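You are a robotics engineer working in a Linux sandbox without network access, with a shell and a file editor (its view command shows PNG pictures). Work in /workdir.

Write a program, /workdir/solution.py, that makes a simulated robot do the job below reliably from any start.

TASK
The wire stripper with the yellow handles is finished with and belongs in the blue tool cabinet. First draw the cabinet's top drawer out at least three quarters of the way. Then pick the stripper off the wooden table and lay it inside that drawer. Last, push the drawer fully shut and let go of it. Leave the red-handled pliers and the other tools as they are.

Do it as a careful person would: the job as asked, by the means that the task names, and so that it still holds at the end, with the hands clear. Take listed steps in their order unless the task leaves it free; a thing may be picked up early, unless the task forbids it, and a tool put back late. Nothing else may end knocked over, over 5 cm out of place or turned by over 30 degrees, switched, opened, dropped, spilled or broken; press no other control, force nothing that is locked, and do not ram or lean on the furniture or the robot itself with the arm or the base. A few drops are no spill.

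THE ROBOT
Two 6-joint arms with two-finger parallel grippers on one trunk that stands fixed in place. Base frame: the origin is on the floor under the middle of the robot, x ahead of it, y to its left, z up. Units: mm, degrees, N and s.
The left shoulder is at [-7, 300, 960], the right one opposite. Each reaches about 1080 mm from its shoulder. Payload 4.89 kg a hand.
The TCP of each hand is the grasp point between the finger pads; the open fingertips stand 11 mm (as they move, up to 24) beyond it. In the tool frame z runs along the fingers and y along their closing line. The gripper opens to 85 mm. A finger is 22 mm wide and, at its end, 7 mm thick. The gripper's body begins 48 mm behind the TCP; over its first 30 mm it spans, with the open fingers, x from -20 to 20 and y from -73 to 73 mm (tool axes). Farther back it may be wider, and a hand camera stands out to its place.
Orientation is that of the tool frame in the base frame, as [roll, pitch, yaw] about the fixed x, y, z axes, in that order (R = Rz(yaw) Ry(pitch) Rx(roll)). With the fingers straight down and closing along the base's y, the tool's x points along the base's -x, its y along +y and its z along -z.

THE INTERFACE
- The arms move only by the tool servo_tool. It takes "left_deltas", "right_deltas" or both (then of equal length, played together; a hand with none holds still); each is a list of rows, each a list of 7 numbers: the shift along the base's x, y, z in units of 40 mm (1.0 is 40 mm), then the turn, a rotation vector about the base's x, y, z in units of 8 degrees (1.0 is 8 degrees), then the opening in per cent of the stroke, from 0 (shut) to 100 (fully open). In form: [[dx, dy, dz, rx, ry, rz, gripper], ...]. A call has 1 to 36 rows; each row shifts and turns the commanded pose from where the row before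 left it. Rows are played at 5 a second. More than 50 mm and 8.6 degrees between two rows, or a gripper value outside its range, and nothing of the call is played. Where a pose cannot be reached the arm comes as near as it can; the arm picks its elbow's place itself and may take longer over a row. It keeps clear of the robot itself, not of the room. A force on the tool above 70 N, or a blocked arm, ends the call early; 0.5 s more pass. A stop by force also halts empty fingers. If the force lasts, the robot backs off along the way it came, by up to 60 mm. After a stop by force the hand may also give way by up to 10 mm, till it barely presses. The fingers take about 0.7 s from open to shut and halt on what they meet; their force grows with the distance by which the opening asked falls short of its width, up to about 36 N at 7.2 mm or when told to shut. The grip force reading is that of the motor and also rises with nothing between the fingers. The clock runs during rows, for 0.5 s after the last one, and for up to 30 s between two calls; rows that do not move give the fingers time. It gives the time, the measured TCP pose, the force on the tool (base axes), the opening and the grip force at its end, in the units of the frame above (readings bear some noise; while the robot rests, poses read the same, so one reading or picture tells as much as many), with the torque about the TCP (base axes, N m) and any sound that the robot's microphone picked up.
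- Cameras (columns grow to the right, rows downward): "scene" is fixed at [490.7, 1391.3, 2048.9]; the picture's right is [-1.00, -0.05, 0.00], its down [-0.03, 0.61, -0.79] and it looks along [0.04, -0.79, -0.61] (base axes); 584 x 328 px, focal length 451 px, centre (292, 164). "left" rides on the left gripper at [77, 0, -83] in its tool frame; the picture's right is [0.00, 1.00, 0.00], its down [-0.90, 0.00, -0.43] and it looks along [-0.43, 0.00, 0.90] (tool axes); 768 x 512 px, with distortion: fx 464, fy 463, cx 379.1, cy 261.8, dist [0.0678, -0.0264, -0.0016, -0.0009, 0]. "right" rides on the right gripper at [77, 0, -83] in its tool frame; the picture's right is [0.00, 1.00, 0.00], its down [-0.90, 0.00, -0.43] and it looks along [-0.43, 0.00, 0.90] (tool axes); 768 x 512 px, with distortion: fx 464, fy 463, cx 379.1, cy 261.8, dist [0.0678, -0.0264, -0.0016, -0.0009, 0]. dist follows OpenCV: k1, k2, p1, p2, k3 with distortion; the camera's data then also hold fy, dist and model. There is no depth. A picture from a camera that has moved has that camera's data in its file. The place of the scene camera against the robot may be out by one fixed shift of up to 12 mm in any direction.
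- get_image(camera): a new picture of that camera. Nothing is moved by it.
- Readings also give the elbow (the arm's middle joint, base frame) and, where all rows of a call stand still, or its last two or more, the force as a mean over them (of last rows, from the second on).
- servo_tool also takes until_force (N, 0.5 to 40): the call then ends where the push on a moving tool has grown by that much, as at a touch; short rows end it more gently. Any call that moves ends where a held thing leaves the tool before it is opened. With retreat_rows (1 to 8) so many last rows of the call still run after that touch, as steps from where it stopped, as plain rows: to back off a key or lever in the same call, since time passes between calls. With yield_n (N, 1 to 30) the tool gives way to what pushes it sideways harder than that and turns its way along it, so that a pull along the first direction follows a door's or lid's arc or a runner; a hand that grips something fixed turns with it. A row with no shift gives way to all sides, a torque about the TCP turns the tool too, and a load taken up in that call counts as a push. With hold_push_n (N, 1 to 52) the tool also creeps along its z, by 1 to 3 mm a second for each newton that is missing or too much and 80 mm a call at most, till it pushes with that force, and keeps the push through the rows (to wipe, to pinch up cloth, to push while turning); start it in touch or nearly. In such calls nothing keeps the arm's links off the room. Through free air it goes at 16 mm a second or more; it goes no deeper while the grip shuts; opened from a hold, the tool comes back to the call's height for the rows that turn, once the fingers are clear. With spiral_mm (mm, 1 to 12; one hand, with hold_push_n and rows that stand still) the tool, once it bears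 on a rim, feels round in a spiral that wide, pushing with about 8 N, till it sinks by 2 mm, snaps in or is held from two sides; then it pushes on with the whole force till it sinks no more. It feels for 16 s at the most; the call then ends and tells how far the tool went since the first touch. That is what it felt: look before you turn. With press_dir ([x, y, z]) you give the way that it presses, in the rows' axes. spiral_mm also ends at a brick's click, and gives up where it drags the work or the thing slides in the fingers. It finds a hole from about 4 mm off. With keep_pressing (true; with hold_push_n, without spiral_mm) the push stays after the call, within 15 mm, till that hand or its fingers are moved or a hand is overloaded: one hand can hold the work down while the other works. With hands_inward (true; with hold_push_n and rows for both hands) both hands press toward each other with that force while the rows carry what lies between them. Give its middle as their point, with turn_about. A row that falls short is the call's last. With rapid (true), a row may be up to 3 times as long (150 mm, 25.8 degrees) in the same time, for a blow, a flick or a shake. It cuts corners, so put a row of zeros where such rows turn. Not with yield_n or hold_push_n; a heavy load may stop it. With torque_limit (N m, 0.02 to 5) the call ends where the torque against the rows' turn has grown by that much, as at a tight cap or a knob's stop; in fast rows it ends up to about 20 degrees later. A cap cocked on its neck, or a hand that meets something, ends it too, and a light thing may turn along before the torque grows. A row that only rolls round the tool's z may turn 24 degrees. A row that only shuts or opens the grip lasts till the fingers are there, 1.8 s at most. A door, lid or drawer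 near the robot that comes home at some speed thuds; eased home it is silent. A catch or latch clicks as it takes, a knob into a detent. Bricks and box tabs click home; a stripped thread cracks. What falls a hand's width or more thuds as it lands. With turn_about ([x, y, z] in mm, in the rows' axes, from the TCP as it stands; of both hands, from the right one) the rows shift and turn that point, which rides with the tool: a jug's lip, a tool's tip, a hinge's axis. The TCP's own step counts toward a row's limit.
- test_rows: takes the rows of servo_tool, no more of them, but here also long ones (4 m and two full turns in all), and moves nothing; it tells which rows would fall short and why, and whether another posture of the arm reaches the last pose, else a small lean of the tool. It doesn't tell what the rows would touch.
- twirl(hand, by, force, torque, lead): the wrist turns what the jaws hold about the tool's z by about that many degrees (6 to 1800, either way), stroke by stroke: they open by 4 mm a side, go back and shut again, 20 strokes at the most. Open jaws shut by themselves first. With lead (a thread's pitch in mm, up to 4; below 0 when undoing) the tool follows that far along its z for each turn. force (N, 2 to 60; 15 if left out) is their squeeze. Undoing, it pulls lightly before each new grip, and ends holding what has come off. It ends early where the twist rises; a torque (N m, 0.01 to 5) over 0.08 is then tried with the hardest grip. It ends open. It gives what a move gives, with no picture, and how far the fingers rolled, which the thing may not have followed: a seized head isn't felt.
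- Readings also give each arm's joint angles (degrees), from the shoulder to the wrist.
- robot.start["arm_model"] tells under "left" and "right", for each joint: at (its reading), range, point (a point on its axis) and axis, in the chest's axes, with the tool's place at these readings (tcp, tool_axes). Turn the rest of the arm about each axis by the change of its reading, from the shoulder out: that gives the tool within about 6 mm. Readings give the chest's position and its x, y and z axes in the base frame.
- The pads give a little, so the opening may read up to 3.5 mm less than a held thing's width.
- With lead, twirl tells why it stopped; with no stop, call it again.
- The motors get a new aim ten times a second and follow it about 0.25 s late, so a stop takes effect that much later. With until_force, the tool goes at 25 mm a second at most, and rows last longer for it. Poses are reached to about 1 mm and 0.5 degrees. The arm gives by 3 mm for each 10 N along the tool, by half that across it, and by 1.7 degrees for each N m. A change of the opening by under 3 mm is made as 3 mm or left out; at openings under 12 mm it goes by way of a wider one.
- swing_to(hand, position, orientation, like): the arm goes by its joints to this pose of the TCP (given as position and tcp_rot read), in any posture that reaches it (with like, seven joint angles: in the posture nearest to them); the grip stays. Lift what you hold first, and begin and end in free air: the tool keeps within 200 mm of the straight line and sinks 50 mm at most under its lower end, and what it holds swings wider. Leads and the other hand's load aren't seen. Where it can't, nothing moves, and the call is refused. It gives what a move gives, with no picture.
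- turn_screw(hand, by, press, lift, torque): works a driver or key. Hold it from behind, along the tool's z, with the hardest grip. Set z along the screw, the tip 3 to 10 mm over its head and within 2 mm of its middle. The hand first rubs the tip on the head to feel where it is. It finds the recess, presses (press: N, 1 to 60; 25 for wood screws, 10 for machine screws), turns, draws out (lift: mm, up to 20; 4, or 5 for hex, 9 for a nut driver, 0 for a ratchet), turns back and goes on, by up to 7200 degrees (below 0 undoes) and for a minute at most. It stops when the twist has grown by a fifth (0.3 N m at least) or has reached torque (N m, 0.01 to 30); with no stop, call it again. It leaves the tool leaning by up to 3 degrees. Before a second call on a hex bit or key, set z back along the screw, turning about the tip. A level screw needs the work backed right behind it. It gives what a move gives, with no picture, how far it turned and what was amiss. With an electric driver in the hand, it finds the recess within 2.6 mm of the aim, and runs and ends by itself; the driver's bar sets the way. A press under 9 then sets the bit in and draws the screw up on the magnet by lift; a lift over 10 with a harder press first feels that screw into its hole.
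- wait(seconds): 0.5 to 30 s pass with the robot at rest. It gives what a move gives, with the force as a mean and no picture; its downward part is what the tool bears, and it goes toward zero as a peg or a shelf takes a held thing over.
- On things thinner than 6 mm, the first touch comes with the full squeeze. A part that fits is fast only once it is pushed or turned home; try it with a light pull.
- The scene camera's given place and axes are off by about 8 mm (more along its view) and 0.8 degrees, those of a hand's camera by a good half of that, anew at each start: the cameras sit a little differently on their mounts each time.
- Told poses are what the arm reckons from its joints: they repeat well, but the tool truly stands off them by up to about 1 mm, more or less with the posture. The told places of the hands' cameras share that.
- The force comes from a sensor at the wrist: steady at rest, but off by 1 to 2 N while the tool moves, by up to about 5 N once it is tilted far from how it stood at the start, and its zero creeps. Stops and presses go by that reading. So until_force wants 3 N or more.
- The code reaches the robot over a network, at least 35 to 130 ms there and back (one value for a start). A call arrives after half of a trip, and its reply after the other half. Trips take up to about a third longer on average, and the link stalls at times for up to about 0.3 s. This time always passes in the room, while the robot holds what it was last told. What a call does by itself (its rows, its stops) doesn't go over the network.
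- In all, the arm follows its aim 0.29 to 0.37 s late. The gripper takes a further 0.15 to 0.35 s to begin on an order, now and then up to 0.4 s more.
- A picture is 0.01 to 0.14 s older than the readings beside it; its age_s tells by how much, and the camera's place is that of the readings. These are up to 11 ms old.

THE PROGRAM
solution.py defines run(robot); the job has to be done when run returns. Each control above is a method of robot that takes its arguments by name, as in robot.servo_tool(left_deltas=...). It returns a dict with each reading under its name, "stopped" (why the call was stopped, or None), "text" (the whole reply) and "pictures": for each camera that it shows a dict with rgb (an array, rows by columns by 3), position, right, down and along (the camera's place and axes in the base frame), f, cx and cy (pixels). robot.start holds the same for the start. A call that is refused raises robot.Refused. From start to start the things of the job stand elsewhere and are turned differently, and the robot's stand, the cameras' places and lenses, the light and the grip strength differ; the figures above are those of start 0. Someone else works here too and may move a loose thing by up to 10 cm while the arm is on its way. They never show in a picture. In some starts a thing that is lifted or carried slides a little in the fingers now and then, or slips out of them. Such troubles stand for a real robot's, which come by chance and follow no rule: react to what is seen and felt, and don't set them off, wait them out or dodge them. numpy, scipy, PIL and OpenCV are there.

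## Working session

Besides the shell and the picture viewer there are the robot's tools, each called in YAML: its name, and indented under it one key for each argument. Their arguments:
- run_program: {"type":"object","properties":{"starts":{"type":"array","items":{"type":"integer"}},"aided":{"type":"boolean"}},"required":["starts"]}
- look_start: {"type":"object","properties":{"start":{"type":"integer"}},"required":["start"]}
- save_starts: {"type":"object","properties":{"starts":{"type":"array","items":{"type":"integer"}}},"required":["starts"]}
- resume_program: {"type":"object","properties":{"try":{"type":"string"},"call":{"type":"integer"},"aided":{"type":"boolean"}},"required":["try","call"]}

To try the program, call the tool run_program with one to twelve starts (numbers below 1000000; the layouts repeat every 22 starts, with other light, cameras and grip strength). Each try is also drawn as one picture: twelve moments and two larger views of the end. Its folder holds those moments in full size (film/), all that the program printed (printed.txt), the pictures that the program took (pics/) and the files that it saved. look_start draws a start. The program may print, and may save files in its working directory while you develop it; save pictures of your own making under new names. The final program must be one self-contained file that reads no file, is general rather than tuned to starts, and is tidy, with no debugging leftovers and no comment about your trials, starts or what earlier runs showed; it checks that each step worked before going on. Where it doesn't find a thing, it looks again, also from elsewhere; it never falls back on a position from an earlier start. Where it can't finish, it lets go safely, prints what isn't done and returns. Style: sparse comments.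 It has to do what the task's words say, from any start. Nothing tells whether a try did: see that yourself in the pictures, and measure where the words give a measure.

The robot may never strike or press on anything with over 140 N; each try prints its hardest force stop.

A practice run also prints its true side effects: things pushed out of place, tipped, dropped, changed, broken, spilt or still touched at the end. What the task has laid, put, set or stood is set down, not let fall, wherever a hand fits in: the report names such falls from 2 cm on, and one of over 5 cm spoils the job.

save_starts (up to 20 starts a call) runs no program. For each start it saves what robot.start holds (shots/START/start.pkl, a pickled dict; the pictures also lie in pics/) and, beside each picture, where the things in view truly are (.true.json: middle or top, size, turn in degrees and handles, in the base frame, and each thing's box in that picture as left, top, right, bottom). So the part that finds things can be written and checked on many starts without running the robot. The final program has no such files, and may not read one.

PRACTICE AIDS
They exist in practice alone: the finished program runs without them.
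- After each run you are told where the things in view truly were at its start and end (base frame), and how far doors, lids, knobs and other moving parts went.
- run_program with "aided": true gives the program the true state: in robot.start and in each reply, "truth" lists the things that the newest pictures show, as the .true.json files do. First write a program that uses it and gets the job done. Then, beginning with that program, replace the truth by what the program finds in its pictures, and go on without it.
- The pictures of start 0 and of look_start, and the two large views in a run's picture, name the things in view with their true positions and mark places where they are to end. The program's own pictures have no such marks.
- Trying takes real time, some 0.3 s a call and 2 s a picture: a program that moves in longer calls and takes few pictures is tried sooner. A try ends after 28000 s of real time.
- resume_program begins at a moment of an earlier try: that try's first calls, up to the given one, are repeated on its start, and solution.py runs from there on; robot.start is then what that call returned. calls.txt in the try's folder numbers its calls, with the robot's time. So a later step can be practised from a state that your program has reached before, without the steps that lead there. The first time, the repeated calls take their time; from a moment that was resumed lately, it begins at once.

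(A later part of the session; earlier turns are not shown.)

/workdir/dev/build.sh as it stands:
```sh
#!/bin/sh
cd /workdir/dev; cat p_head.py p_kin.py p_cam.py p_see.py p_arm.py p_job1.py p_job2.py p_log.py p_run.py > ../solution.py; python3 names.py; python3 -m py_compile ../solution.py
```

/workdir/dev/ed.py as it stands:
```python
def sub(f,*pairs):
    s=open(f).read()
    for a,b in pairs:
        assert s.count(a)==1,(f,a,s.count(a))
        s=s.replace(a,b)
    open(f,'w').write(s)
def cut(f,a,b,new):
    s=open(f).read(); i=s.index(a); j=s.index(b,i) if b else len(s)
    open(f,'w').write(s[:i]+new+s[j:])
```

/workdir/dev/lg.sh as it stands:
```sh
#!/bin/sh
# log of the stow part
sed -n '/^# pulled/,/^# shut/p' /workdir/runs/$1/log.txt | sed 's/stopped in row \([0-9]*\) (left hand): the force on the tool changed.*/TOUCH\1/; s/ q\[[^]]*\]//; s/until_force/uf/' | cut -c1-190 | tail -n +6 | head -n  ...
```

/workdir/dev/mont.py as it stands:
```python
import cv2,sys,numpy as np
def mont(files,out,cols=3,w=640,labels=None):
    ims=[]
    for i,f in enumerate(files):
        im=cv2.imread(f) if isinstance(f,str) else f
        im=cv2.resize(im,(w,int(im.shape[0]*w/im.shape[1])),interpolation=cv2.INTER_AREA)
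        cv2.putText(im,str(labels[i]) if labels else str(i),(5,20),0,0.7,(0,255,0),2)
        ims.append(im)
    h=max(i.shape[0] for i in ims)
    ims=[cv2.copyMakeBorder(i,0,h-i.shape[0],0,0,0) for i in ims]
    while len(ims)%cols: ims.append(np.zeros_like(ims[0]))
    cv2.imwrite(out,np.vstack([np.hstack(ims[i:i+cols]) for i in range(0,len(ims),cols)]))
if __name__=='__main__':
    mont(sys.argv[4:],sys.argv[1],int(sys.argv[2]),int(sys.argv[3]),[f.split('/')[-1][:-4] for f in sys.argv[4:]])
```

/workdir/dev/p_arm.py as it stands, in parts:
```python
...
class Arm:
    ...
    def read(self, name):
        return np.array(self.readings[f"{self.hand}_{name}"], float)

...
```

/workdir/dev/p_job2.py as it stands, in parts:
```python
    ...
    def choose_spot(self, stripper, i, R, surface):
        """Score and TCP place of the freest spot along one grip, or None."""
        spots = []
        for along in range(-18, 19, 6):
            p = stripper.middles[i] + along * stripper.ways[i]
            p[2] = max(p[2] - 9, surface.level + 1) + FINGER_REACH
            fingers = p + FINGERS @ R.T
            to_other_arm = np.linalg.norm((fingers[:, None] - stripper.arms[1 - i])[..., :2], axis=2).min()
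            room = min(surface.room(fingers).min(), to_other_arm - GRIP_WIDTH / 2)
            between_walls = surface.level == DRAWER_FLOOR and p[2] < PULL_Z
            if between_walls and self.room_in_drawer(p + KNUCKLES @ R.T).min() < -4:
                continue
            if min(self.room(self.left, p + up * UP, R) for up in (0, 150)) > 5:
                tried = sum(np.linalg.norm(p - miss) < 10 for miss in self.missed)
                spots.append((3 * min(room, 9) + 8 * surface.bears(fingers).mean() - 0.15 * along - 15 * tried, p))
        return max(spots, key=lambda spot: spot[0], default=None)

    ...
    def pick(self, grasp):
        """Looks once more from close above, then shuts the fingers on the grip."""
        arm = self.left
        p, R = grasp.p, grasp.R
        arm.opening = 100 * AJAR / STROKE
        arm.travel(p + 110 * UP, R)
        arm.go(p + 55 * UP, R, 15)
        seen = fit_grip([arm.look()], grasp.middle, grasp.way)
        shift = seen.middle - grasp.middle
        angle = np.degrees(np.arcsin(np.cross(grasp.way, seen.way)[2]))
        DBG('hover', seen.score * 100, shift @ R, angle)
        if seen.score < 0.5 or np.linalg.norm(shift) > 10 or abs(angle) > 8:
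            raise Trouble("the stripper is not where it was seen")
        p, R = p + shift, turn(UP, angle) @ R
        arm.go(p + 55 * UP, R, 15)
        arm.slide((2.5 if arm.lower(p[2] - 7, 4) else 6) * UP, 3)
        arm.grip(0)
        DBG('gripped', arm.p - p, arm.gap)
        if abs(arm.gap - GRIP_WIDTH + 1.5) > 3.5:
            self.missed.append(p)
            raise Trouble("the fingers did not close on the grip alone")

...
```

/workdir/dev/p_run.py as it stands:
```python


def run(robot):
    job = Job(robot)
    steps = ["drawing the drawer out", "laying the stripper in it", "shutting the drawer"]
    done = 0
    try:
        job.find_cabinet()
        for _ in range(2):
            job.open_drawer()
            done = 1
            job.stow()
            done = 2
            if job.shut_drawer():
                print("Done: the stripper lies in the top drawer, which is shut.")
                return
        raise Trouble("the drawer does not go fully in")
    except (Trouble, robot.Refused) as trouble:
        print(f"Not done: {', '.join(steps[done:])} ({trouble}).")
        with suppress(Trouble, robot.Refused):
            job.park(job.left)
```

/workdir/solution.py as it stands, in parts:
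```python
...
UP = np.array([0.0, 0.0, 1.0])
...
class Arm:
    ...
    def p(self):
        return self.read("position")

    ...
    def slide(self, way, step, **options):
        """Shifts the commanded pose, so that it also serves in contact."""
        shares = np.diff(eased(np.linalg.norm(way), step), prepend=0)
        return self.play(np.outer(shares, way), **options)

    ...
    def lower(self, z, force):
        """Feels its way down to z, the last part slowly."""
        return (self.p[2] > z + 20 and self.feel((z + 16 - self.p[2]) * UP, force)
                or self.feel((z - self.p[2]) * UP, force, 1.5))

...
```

```bash
cd /workdir/dev; cp ../solution.py sol_v3.py; ./lg.sh 018_start42 | grep -v "^# fit" | sed -n '/option/,/found True/p' | cut -c1-150 | head -64; echo; for r in ../runs/018_*; do echo $r $(grep "^# hover\|^# gripped\|^# down\|^# found True\|^# shut" $r/log.txt | sed 's/# //' | tr -s ' '); done | cut -c9-260
```

```text
# option 0 1 37.7 15.3 [-56.4 498.7 785. ]
# option 0 -1 37.7 15.3 [-56.4 498.7 785. ]
# option 1 1 37.7 11.7 [-141.4  577.3  785. ]
t88.0 l [681.1, 176.3, 1024.4] [180.0, -0.2, -81.5] F[-0.1, -0.8, -0.3] g30.0  
t89.9 l [680.5, 176.2, 895.0] [180.0, -0.2, -82.0] F[0.2, -0.4, 0.0] g30.0  
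t92.1 l [680.9, 176.4, 840.1] [180.0, 0.3, -82.0] F[0.0, -0.1, 0.3] g30.0  
# hover 99.5 [-0.1 -2.4  0. ] -0.0
t93.1 l [683.5, 176.4, 840.2] [180.0, -0.2, -82.0] F[0.0, 0.3, -0.1] g30.0  
t96.3 l [683.7, 176.3, 793.6] [179.9, -0.2, -82.0] F[0.0, -0.1, -0.1] g30.0 {'uf': 4} 
t99.0 l [683.7, 176.2, 783.5] [180.0, -0.2, -82.0] F[-0.1, -0.1, 0.5] g30.0 {'uf': 4} TOUCH11
t100.3 l [684.1, 176.3, 785.7] [180.0, -0.2, -82.0] F[0.2, -0.5, 0.1] g30.0  
t102.4 l [684.1, 176.2, 785.8] [180.0, -0.2, -82.0] F[0.7, -0.4, 0.2] g14.0  
# gripped [ 0.8 -0.4  0.8] 14.0
t104.6 l [683.6, 175.9, 824.5] [180.0, -0.2, -82.0] F[0.3, 0.1, 0.1] g0.0  stopped in row 8 (left hand): the held thing left the tool; the commanded p
t106.7 l [683.7, 175.9, 824.6] [180.0, -0.2, -82.0] F[0.4, 0.1, -0.1] g30.0  
t108.9 l [684.0, 176.0, 874.2] [180.0, -0.2, -82.0] F[-0.2, -0.6, -0.6] g30.0  
t110.8 l [683.9, 176.0, 1025.2] [180.0, -0.2, -82.0] F[0.1, -0.9, -0.4] g30.0  
t114.7 l [564.3, -172.6, 1109.3] [-180.0, 0.0, 179.8] F[-0.3, 0.4, 0.0] g85.3  
t116.6 l [509.3, -222.0, 1109.5] [-180.0, 0.1, 179.8] F[0.2, 0.2, 0.3] g85.3  
t118.8 l [564.5, -68.1, 1109.8] [-179.9, 0.0, 179.8] F[-0.1, -1.2, -0.3] g85.3  
t126.6 l [545.8, 222.7, 1216.6] [-179.9, 0.0, 179.8] F[-0.3, -1.0, 0.1] g85.3  
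t129.0 l [604.2, 218.3, 1116.9] [-180.0, -0.1, -179.7] F[-0.1, -0.3, 1.0] g85.3  
t130.5 l [603.6, 218.2, 1045.8] [-180.0, -0.2, 179.8] F[-0.7, -0.6, 0.6] g85.3  
t132.4 l [548.9, 168.1, 1045.2] [179.8, 0.0, 179.8] F[-0.1, 0.2, -0.5] g85.3  
t134.2 l [603.5, 113.3, 1046.0] [-179.9, -0.2, 179.8] F[0.2, -0.2, -0.1] g85.3  
# found False -297.5 13.1 6.3 9.8
# option 0 1 37.7 11.7 [-136.7  574.7  785. ]
# option 1 1 35.7 15.3 [-57.3 493.7 785. ]
# option 1 -1 35.7 15.3 [-57.3 493.7 785. ]
t138.6 l [600.7, 252.5, 1025.4] [-179.8, -0.1, 174.6] F[0.0, 0.0, -0.3] g30.4  
t140.6 l [600.7, 252.2, 894.7] [179.6, 0.1, 174.6] F[0.0, -0.4, 0.3] g30.4  
t142.7 l [600.5, 252.2, 840.1] [179.9, 0.0, 175.0] F[-0.1, 0.0, 0.3] g30.4  
# hover 98.6 [0.2 0.8 0. ] 1.0
t144.0 l [600.6, 253.3, 840.2] [-180.0, 0.0, 175.5] F[-0.2, -0.4, 0.7] g30.4  
t147.1 l [601.0, 253.1, 793.4] [179.9, 0.0, 175.5] F[-0.3, -0.2, 0.6] g30.4 {'uf': 4} 
t149.6 l [600.9, 253.0, 783.4] [-180.0, 0.0, 175.5] F[-0.3, -0.5, 0.3] g30.4 {'uf': 4} TOUCH10
t151.0 l [600.9, 253.2, 786.3] [179.9, 0.0, 175.5] F[0.1, -0.1, 0.1] g30.4  
t153.1 l [600.9, 253.3, 786.3] [-179.6, 0.1, 175.5] F[0.5, 0.3, 0.2] g14.4  
# gripped [0.3 0.2 1.3] 14.4
t155.7 l [600.3, 253.4, 826.0] [-179.6, 0.0, 175.5] F[-0.3, 0.4, -2.2] g14.4  
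t159.1 l [600.3, 253.6, 1024.3] [-179.6, 0.0, 175.5] F[-0.6, -0.2, -0.7] g14.4  
t163.6 l [585.7, -223.9, 1024.5] [-179.6, 0.0, 175.5] F[0.1, -0.4, -1.8] g14.0  
t171.6 l [586.1, -223.9, 1024.6] [-180.0, 0.4, 89.4] F[-0.3, -0.3, -1.4] g14.0  
t179.5 l [586.2, -224.2, 1025.1] [179.6, 0.1, -0.2] F[0.2, 0.0, -0.8] g14.0  
t182.8 l [586.3, -224.2, 1024.9] [179.6, 0.0, -29.3] F[-0.4, -0.1, -1.2] g14.0  
t184.8 l [585.5, -224.5, 971.9] [179.9, 0.3, -30.3] F[0.4, -0.1, -0.6] g14.0  
t189.9 l [585.7, -224.5, 886.3] [179.9, 0.3, -30.3] F[0.3, -0.2, -0.7] g14.0 {'uf': 8} 
t192.6 l [585.6, -224.5, 877.4] [179.9, 0.6, -30.2] F[0.2, -0.8, 2.0] g14.0 {'uf': 8} TOUCH11
# down [-0.  -0.   0.4] [-151.4   98.   877. ] 14.0
t194.6 l [585.5, -224.5, 877.4] [-179.8, 0.2, -30.2] F[0.4, -0.2, 1.1] g29.5  
t196.7 l [585.7, -224.5, 926.9] [-179.8, 0.2, -30.2] F[0.1, 0.0, -0.4] g29.5  
t198.4 l [585.6, -224.6, 1025.2] [-179.8, 0.1, -30.2] F[-0.5, 0.3, -1.1] g29.5  
t205.4 l [565.6, -173.0, 1110.5] [180.0, 0.2, -179.8] F[0.6, -0.6, -0.5] g84.8  
t207.2 l [510.4, -223.5, 1110.2] [180.0, 0.3, -179.8] F[0.9, -0.1, -0.9] g84.8  
t209.4 l [565.7, -68.0, 1111.0] [-179.9, 0.2, -179.8] F[0.0, -0.6, -0.1] g84.8  

018_start38 hover 98.8 [-2.3 1.7 0. ] 0.4 gripped [0.1 0.1 1. ] 14.4 down [-0.2 0.7 0.1] [-158.5 106. 877. ] 13.9 found True 16.5 17.0 3.7 8.2 shut -1.6
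018_start40 hover 96.7 [ 0.3 -0.7 0. ] -0.1 gripped [-0.3 0.4 0.6] 14.4 down [ 0.1 -0.2 0.5] [-160. 106. 877.] 14.4 found True 20.2 16.9 3.7 9.0 shut 0.0
018_start42 hover 99.5 [-0.1 -2.4 0. ] -0.0 gripped [ 0.8 -0.4 0.8] 14.0 hover 98.6 [0.2 0.8 0. ] 1.0 gripped [0.3 0.2 1.3] 14.4 down [-0. -0. 0.4] [-151.4 98. 877. ] 14.0 found True 15.6 17.0 3.1 10.3 shut -0.7
018_start43 hover 98.7 [ 0.2 -0.4 0. ] -0.2 gripped [ 0.1 -0. 0.6] 14.0 down [-0.1 0.2 0.7] [-175.2 170. 877. ] 14.0 found True 68.5 21.8 6.4 10.0 shut -2.1
018_start44 hover 98.7 [-1. 1.5 0. ] 0.1 gripped [-0.2 0.1 0.6] 14.5 down [-0.3 0. 0.1] [-159. 106. 877.] 14.5 found True 18.8 17.9 3.2 8.5 shut -0.8
018_start46 hover 96.1 [-2.2 1.7 0. ] -0.5 gripped [0.6 0.5 0.8] 14.5 down [ 0.4 -0.1 0.9] [-159.7 102. 877. ] 14.5 found True 17.7 18.7 2.9 10.0 shut -1.6
018_start47 hover 98.1 [-1.2 -1.1 0. ] 0.3 gripped [ 0.1 -0.3 0.6] 14.3 down [-0.5 -0.3 0.6] [-167.5 110. 877. ] 14.3 found True 13.9 15.0 4.1 9.0 shut -0.9
018_start52 hover 85.5 [-2.3 1.3 0. ] -0.2 gripped [ 0.3 -0.1 0.7] 14.4 down [ 0.3 -0. 0.5] [-190.8 178. 877. ] 14.4 found True 22.2 12.4 6.9 12.2 shut -0.9
018_start55 hover 91.4 [-1.1 -0.9 0. ] -0.2 gripped [ 0.2 -0.4 0.5] 14.4 down [-0.5 0.5 -1.1] [-167.5 114. 877. ] 14.4 found True 14.3 15.0 3.7 7.8 shut -0.5
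018_start61 hover 95.3 [-1.6 0.9 0. ] 0.1 gripped [ 0.3 -0.1 0.8] 14.3 down [ 0.3 -0.4 0.1] [-146.6 94. 877. ] 13.9 found True 21.0 18.7 3.8 7.2 shut -1.9
018_start63 hover 98.2 [-2. -3.9 0. ] -0.0 gripped [0.6 0.3 1.3] 14.3 down [ 0.6 -0.5 1.4] [-159.6 106. 877. ] 14.3 found True 18.9 16.9 2.8 6.9 shut -2.0
018_start64 hover 97.6 [-4.3 1.2 0. ] -0.1 gripped [ 0.7 -0.4 0.8] 14.1 down [-0.5 0.2 0.6] [-179.6 174. 877. ] 14.1 found True 66.5 25.0 6.9 11.0 shut -1.3
```

View /workdir/runs/018_start42/film.png

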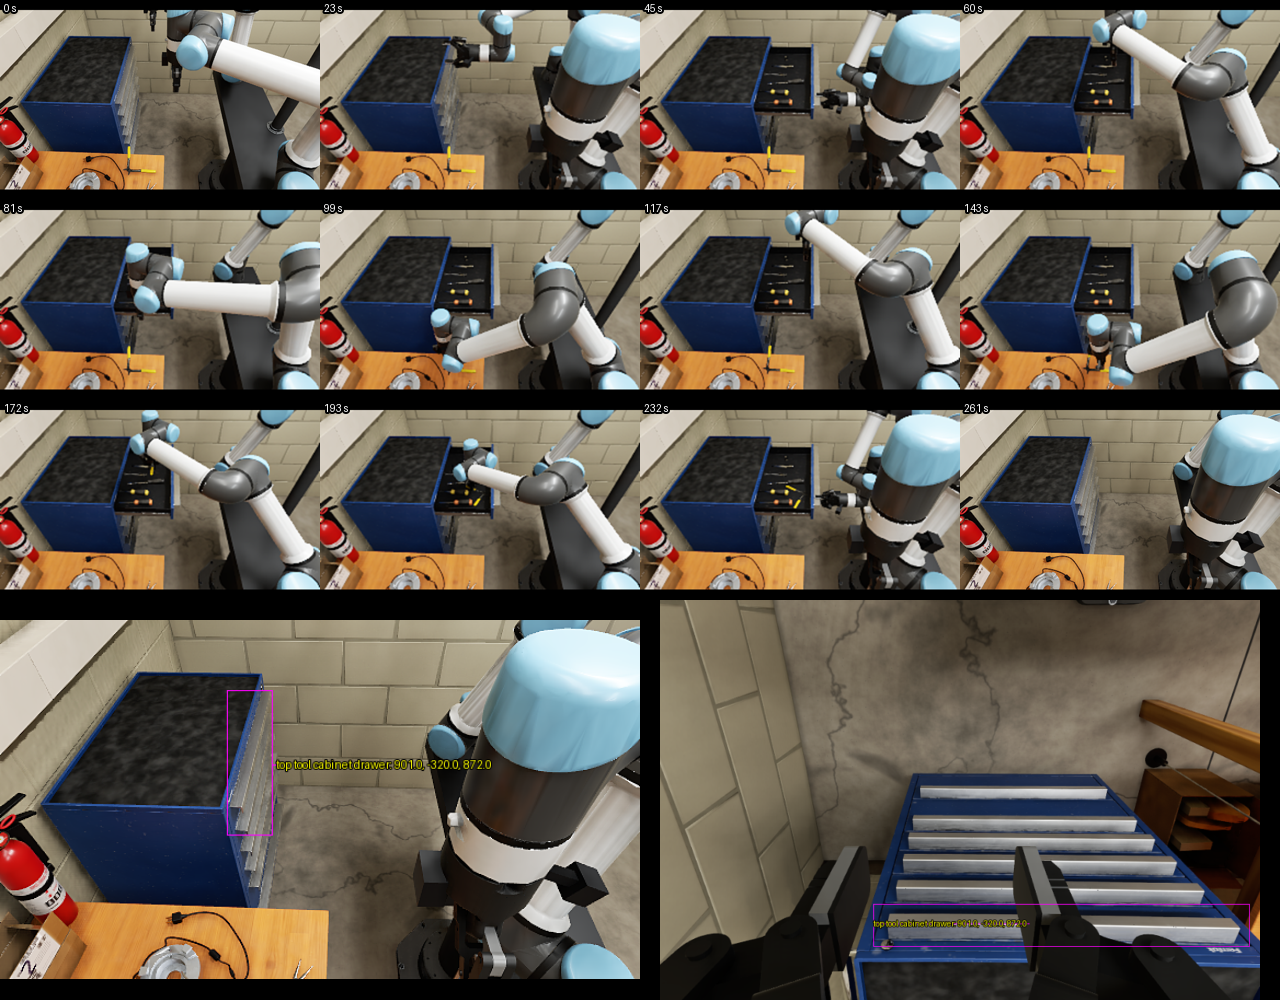

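```bash
cd /workdir/dev; python3 - <<'EOF'
from ed import *
sub('p_job2.py',("        arm.slide((2.5 if arm.lower(p[2] - 7, 4) else 6) * UP, 3)\n","        arm.lower(p[2] - 5, 4)\n"))
EOF
./build.sh; sed -i 's/+ 8 \* surface.bears(fingers).mean()/+ 0 * surface.bears(fingers).mean()/' ../solution.py; grep -c "+ 0 \* surface" ../solution.py
```

```text
undefined set() unused set()
long [1007, 1019, 1020]
1
```

run_program:
  starts: [23,42,45]

```text
start 23: the program ran to its end; ended at 196 s after 73 calls; force stops 0; side effects: none; picture: runs/019_start23/film.png
truly, at the start (base frame, mm): top tool cabinet drawer middle [901.0, -320.0, 872.0], slid to 0.0 (shut 0.0, open 375.0); wire stripper middle [640.0, 215.0, 766.0], turned -165.0 degrees
truly, at the end (base frame, mm): top tool cabinet drawer middle [901.0, -320.0, 872.0], slid to -0.0 (shut 0.0, open 375.0); wire stripper middle [947.0, -227.0, 858.0], turned 9.0 degrees; medium claw finger middle [538.0, 563.0, 1069.0], turned to 0.0 degrees (shut 26.0, open -9.0); short claw finger middle [676.0, 520.0, 1074.0], turned to 0.0 degrees (shut 26.0, open -9.0)
truly, parts that move: top tool cabinet drawer slides from 0 (shut) to 375 (open) mm: 0 at the start, 0 to 307.4 on the way, -0 at the end; medium claw finger turns from 26 (shut) to -9 (open) degrees: 0 at the start, 0 to 0 on the way, 0 at the end; short claw finger turns from 26 (shut) to -9 (open) degrees: 0 at the start, 0 to 0 on the way, 0 at the end; stripper handle turns from 7 (shut) to 105 (open) degrees: 90 at the start, 90 to 90.5 on the way, 90.4 at the end; second tool cabinet drawer slides from 0 (shut) to 375 (open) mm: 0 at the start, 0 to 0 on the way, 0 at the end; third tool cabinet drawer slides from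 0 (shut) to 375 (open) mm: 0 at the start, 0 to 0 on the way, 0 at the end; fourth tool cabinet drawer slides from 0 (shut) to 375 (open) mm: 0 at the start, 0 to 0 on the way, 0 at the end; pliers handle turns from 0 (shut) to 48 (open) degrees: 34 at the start, 34 to 34 on the way, 34 at the end
Done: the stripper lies in the top drawer, which is shut.

start 42: the program ran to its end; ended at 198 s after 73 calls; force stops 0; side effects: none; picture: runs/019_start42/film.png
truly, at the start (base frame, mm): top tool cabinet drawer middle [901.0, -320.0, 872.0], slid to 0.0 (shut 0.0, open 375.0); wire stripper middle [621.0, 254.0, 766.0], turned -177.0 degrees
truly, at the end (base frame, mm): top tool cabinet drawer middle [901.0, -320.0, 872.0], slid to -0.0 (shut 0.0, open 375.0); wire stripper middle [909.0, -227.0, 858.0], turned -6.0 degrees
truly, parts that move: top tool cabinet drawer slides from 0 (shut) to 375 (open) mm: 0 at the start, 0 to 306.3 on the way, -0 at the end; stripper handle turns from 7 (shut) to 105 (open) degrees: 90 at the start, 89.2 to 90 on the way, 89.4 at the end; second tool cabinet drawer slides from 0 (shut) to 375 (open) mm: 0 at the start, 0 to 0 on the way, 0 at the end; third tool cabinet drawer slides from 0 (shut) to 375 (open) mm: 0 at the start, 0 to 0 on the way, 0 at the end; fourth tool cabinet drawer slides from 0 (shut) to 375 (open) mm: 0 at the start, 0 to 0 on the way, 0 at the end; short claw finger turns from 26 (shut) to -9 (open) degrees: 0 at the start, 0 to 0 on the way, 0 at the end; claw hub slides from -16 (shut) to 5 (open) mm: -0 at the start, -0 to -0 on the way, -0 at the end; pliers handle turns from 0 (shut) to 48 (open) degrees: 34 at the start, 34 to 34 on the way, 34 at the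 end
Done: the stripper lies in the top drawer, which is shut.

start 45: the program ran to its end; ended at 191 s after 72 calls; force stops 0; side effects: none; picture: runs/019_start45/film.png
truly, at the start (base frame, mm): top tool cabinet drawer middle [901.0, -320.0, 872.0], slid to 0.0 (shut 0.0, open 375.0); wire stripper middle [640.0, 215.0, 766.0], turned -165.0 degrees; stripper handle middle [716.0, 151.0, 763.0], turned to 90.0 degrees (shut 7.0, open 105.0)
truly, at the end (base frame, mm): top tool cabinet drawer middle [901.0, -320.0, 872.0], slid to 0.0 (shut 0.0, open 375.0); wire stripper middle [865.0, -202.0, 858.0], turned -34.0 degrees; medium claw finger middle [537.0, 563.0, 1069.0], turned to 0.0 degrees (shut 26.0, open -9.0); short claw finger middle [676.0, 520.0, 1074.0], turned to 0.0 degrees (shut 26.0, open -9.0); claw hub middle [618.0, 576.0, 956.0], slid to -0.0 (shut -16.0, open 5.0)
truly, parts that move: top tool cabinet drawer slides from 0 (shut) to 375 (open) mm: 0 at the start, 0 to 306.9 on the way, 0 at the end; stripper handle turns from 7 (shut) to 105 (open) degrees: 90 at the start, 90 to 90.4 on the way, 90.4 at the end; medium claw finger turns from 26 (shut) to -9 (open) degrees: 0 at the start, 0 to 0 on the way, 0 at the end; short claw finger turns from 26 (shut) to -9 (open) degrees: 0 at the start, 0 to 0 on the way, 0 at the end; claw hub slides from -16 (shut) to 5 (open) mm: -0 at the start, -0 to -0 on the way, -0 at the end; second tool cabinet drawer slides from 0 (shut) to 375 (open) mm: 0 at the start, 0 to 0 on the way, 0 at the end; third tool cabinet drawer slides from 0 (shut) to 375 (open) mm: 0 at the start, 0 to 0 on the way, 0 at the end; fourth tool cabinet drawer slides from 0 (shut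) to 375 (open) mm: 0 at the start, 0 to 0 on the way, 0 at the end
Done: the stripper lies in the top drawer, which is shut.
```

```bash
cd /workdir/dev; for s in 23 42 45; do ./lg.sh 019_start$s | grep -v "^# fit" | sed -n '/hover/,/down/p' | cut -c1-120 | sed -n '4,20p'; echo; done; python3 mont.py m.png 2 768 ../runs/012_start23/pics/050_left.png $(ls ../runs/012_start25/pics/*left.png | sed -n 7p)
```

```text
t92.8 l [715.6, 151.3, 783.9] [-179.9, -0.2, -69.6] F[0.5, -0.2, 2.1] g29.9 {'uf': 4} TOUCH11
t94.7 l [715.9, 151.3, 784.6] [-179.9, -0.1, -69.6] F[1.2, 0.2, 3.4] g13.9  
# gripped [ 0.4  0.1 -0.4] 13.9
t97.2 l [715.4, 151.2, 823.5] [-180.0, 0.3, -69.1] F[0.3, 0.3, 0.0] g13.9  
t100.5 l [715.2, 151.0, 1025.5] [-180.0, 0.3, -69.1] F[0.7, 0.0, -0.5] g13.9  
t104.0 l [569.2, -157.3, 1025.6] [-180.0, -0.1, -69.5] F[1.8, -0.1, 0.3] g13.9  
t112.0 l [569.8, -156.9, 1025.7] [179.9, 0.2, -155.6] F[0.3, 0.1, -0.5] g13.9  
t119.9 l [569.3, -156.7, 1025.0] [180.0, 0.0, 114.8] F[0.9, -0.2, -1.1] g13.9  
t121.6 l [569.3, -156.9, 1025.6] [-179.9, -0.2, 105.3] F[0.4, -0.5, -0.6] g13.9  
t123.5 l [569.1, -156.8, 972.0] [179.9, 0.3, 105.4] F[0.2, -0.1, 0.0] g13.9  
t128.6 l [568.9, -156.6, 884.4] [179.9, 0.5, 105.3] F[0.5, -0.4, 1.0] g13.9 {'uf': 8} 
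t131.2 l [570.0, -157.0, 877.4] [179.8, 0.5, 105.3] F[-0.1, 0.2, 2.9] g13.9 {'uf': 8} TOUCH10
# down [ 0.8 -0.2  0.4] [-167.5  166.   877. ] 13.9

t94.4 l [683.5, 175.8, 783.5] [180.0, -0.1, -81.7] F[-0.2, -0.2, 1.4] g30.0 {'uf': 4} TOUCH11
t96.6 l [683.6, 175.8, 784.1] [180.0, -0.1, -81.7] F[1.1, -0.2, 2.1] g14.0  
# gripped [ 0.3  0.1 -0.9] 14.0
t99.1 l [682.9, 176.0, 823.3] [180.0, -0.2, -81.7] F[-0.3, 0.2, -1.5] g14.0  
t102.5 l [682.9, 175.7, 1025.3] [180.0, -0.2, -81.7] F[0.3, -0.7, -1.8] g14.0  
t106.0 l [553.9, -139.9, 1025.6] [180.0, -0.2, -81.7] F[-0.2, 0.7, -0.8] g14.0  
t114.0 l [554.3, -139.7, 1025.2] [-180.0, -0.1, -168.2] F[0.1, -0.7, -0.4] g14.0  
t121.9 l [554.6, -139.9, 1024.7] [-179.9, -0.1, 101.7] F[0.0, -0.3, -0.3] g14.0  
t123.8 l [553.8, -140.1, 1024.9] [-179.6, 0.1, 90.1] F[-0.6, -0.4, -1.6] g14.0  
t125.8 l [554.5, -139.4, 972.9] [179.9, 0.0, 89.6] F[-0.1, -0.2, -1.3] g14.0  
t130.9 l [554.0, -139.2, 884.9] [179.9, 0.0, 89.6] F[-0.3, 0.4, -0.2] g14.0 {'uf': 8} 
t133.7 l [555.2, -139.8, 876.7] [179.9, 0.3, 89.5] F[-0.7, -0.1, 1.6] g14.0 {'uf': 8} TOUCH11
# down [ 1.  -0.1 -0.3] [-182.6  182.   877. ] 14.0

t94.5 l [614.5, 210.2, 783.7] [180.0, -0.2, 8.1] F[0.8, 0.6, 0.5] g29.9 {'uf': 4} TOUCH11
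t96.6 l [614.8, 210.3, 784.4] [180.0, -0.2, 8.2] F[0.9, 0.5, 2.8] g14.3  
# gripped [ 0.2  0.1 -0.6] 14.3
t99.1 l [614.5, 209.8, 823.2] [180.0, -0.2, 8.1] F[0.2, 0.1, -0.8] g14.3  
t102.3 l [614.1, 210.0, 1025.8] [180.0, -0.2, 8.1] F[0.5, 0.1, -0.8] g14.3  
t106.4 l [577.9, -219.0, 1024.0] [180.0, -0.1, 8.1] F[0.3, 0.8, -1.3] g14.3  
t114.3 l [578.7, -219.2, 1024.2] [180.0, -0.3, 93.8] F[0.5, 0.3, -1.1] g14.3  
t119.0 l [578.8, -219.7, 1024.1] [179.9, 0.2, 139.7] F[0.8, -0.1, -0.9] g14.3  
t120.9 l [578.3, -219.0, 971.9] [-179.9, -0.2, 140.2] F[0.8, 0.6, -1.0] g14.3  
t126.0 l [578.5, -218.7, 886.2] [-179.9, -0.2, 140.2] F[0.7, -0.1, -1.0] g14.3 {'uf': 8} 
t128.8 l [578.3, -219.1, 876.4] [-179.8, -0.5, 140.3] F[0.9, 0.3, 1.3] g14.0 {'uf': 8} TOUCH11
# down [-0.   0.4 -0.6] [-158.9  106.   877. ] 14.0
```

View /workdir/dev/m.png

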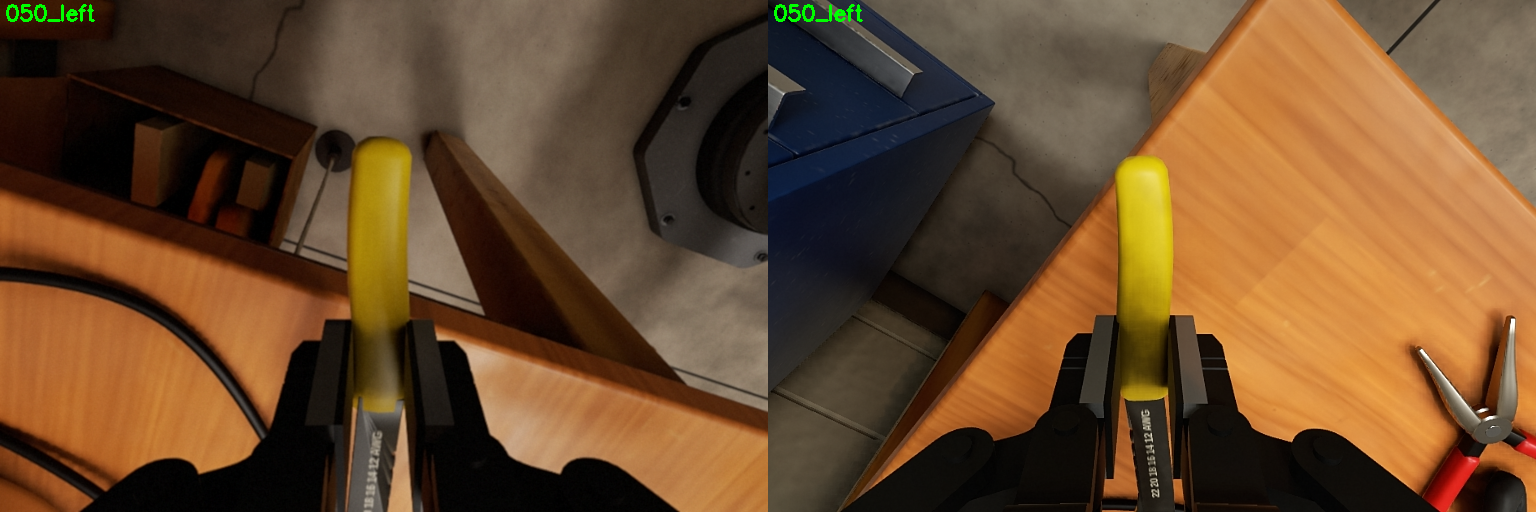

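```bash
cd /workdir/dev; cat > t10.py <<'EOF'
import glob,re,collections,numpy as np
d=collections.defaultdict(list)
for f in sorted(glob.glob('/workdir/runs/*/log.txt')):
    s=int(f.split('start')[1].split('/')[0]); t=open(f).read().split('# gripped')[0]
    o=sorted({tuple(round(float(x)/10) for x in m.split()[:2]) for m in re.findall(r'# option .*\[(.*)\]',t)})
    if o: d[s%22].append((f.split('/')[3][:3],s,o))
for k in sorted(d): print(k,*[f'{s}:{o}'.replace(' ','') for r,s,o in d[k]])
EOF
python3 t10.py
```

```text
0 22:[(-9,54),(4,56)] 0:[(-9,54),(3,56)] 44:[(-9,54),(4,56)]
1 23:[(-12,53),(-2,47)] 23:[(-12,53),(-2,47)] 23:[(-12,53),(-2,47)] 45:[(-12,53),(-2,47)]
2 2:[(-9,54),(2,58)] 46:[(-9,53),(2,57)]
3 25:[(-13,52),(-1,52)] 47:[(-13,52),(-1,51)]
4 26:[(-11,64),(-4,54)]
5 5:[(-10,54),(-3,64)] 5:[(-10,54),(-3,64)]
6 28:[(-12,63),(-8,53)]
7 29:[(-6,53),(-1,63)]
8 8:[(-12,62),(-11,51)] 52:[(-12,62),(-11,51)]
9 31:[(-10,61),(3,55)]
10 32:[(-6,64),(-2,52)] 32:[(-6,64),(-2,52)]
11 11:[(-8,54),(2,49)] 55:[(-9,54),(2,49)]
12 34:[(-7,63),(-2,52)]
13 35:[(-18,51),(-6,53)]
14 36:[(-23,62),(-13,56)]
15 37:[(-7,52),(5,48)]
16 38:[(-20,55),(-10,50)]
17 17:[(-13,60),(-5,52)] 61:[(-14,60),(-5,52)]
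18 40:[(-21,62),(-12,55)]
19 19:[(-19,54),(-8,50)] 63:[(-19,54),(-8,49)]
20 42:[(-14,58),(-6,50)] 64:[(-14,58),(-5,50)] 42:[(-14,58),(-6,50)]
21 21:[(-17,54),(-6,57)] 43:[(-17,53),(-6,56)]
```

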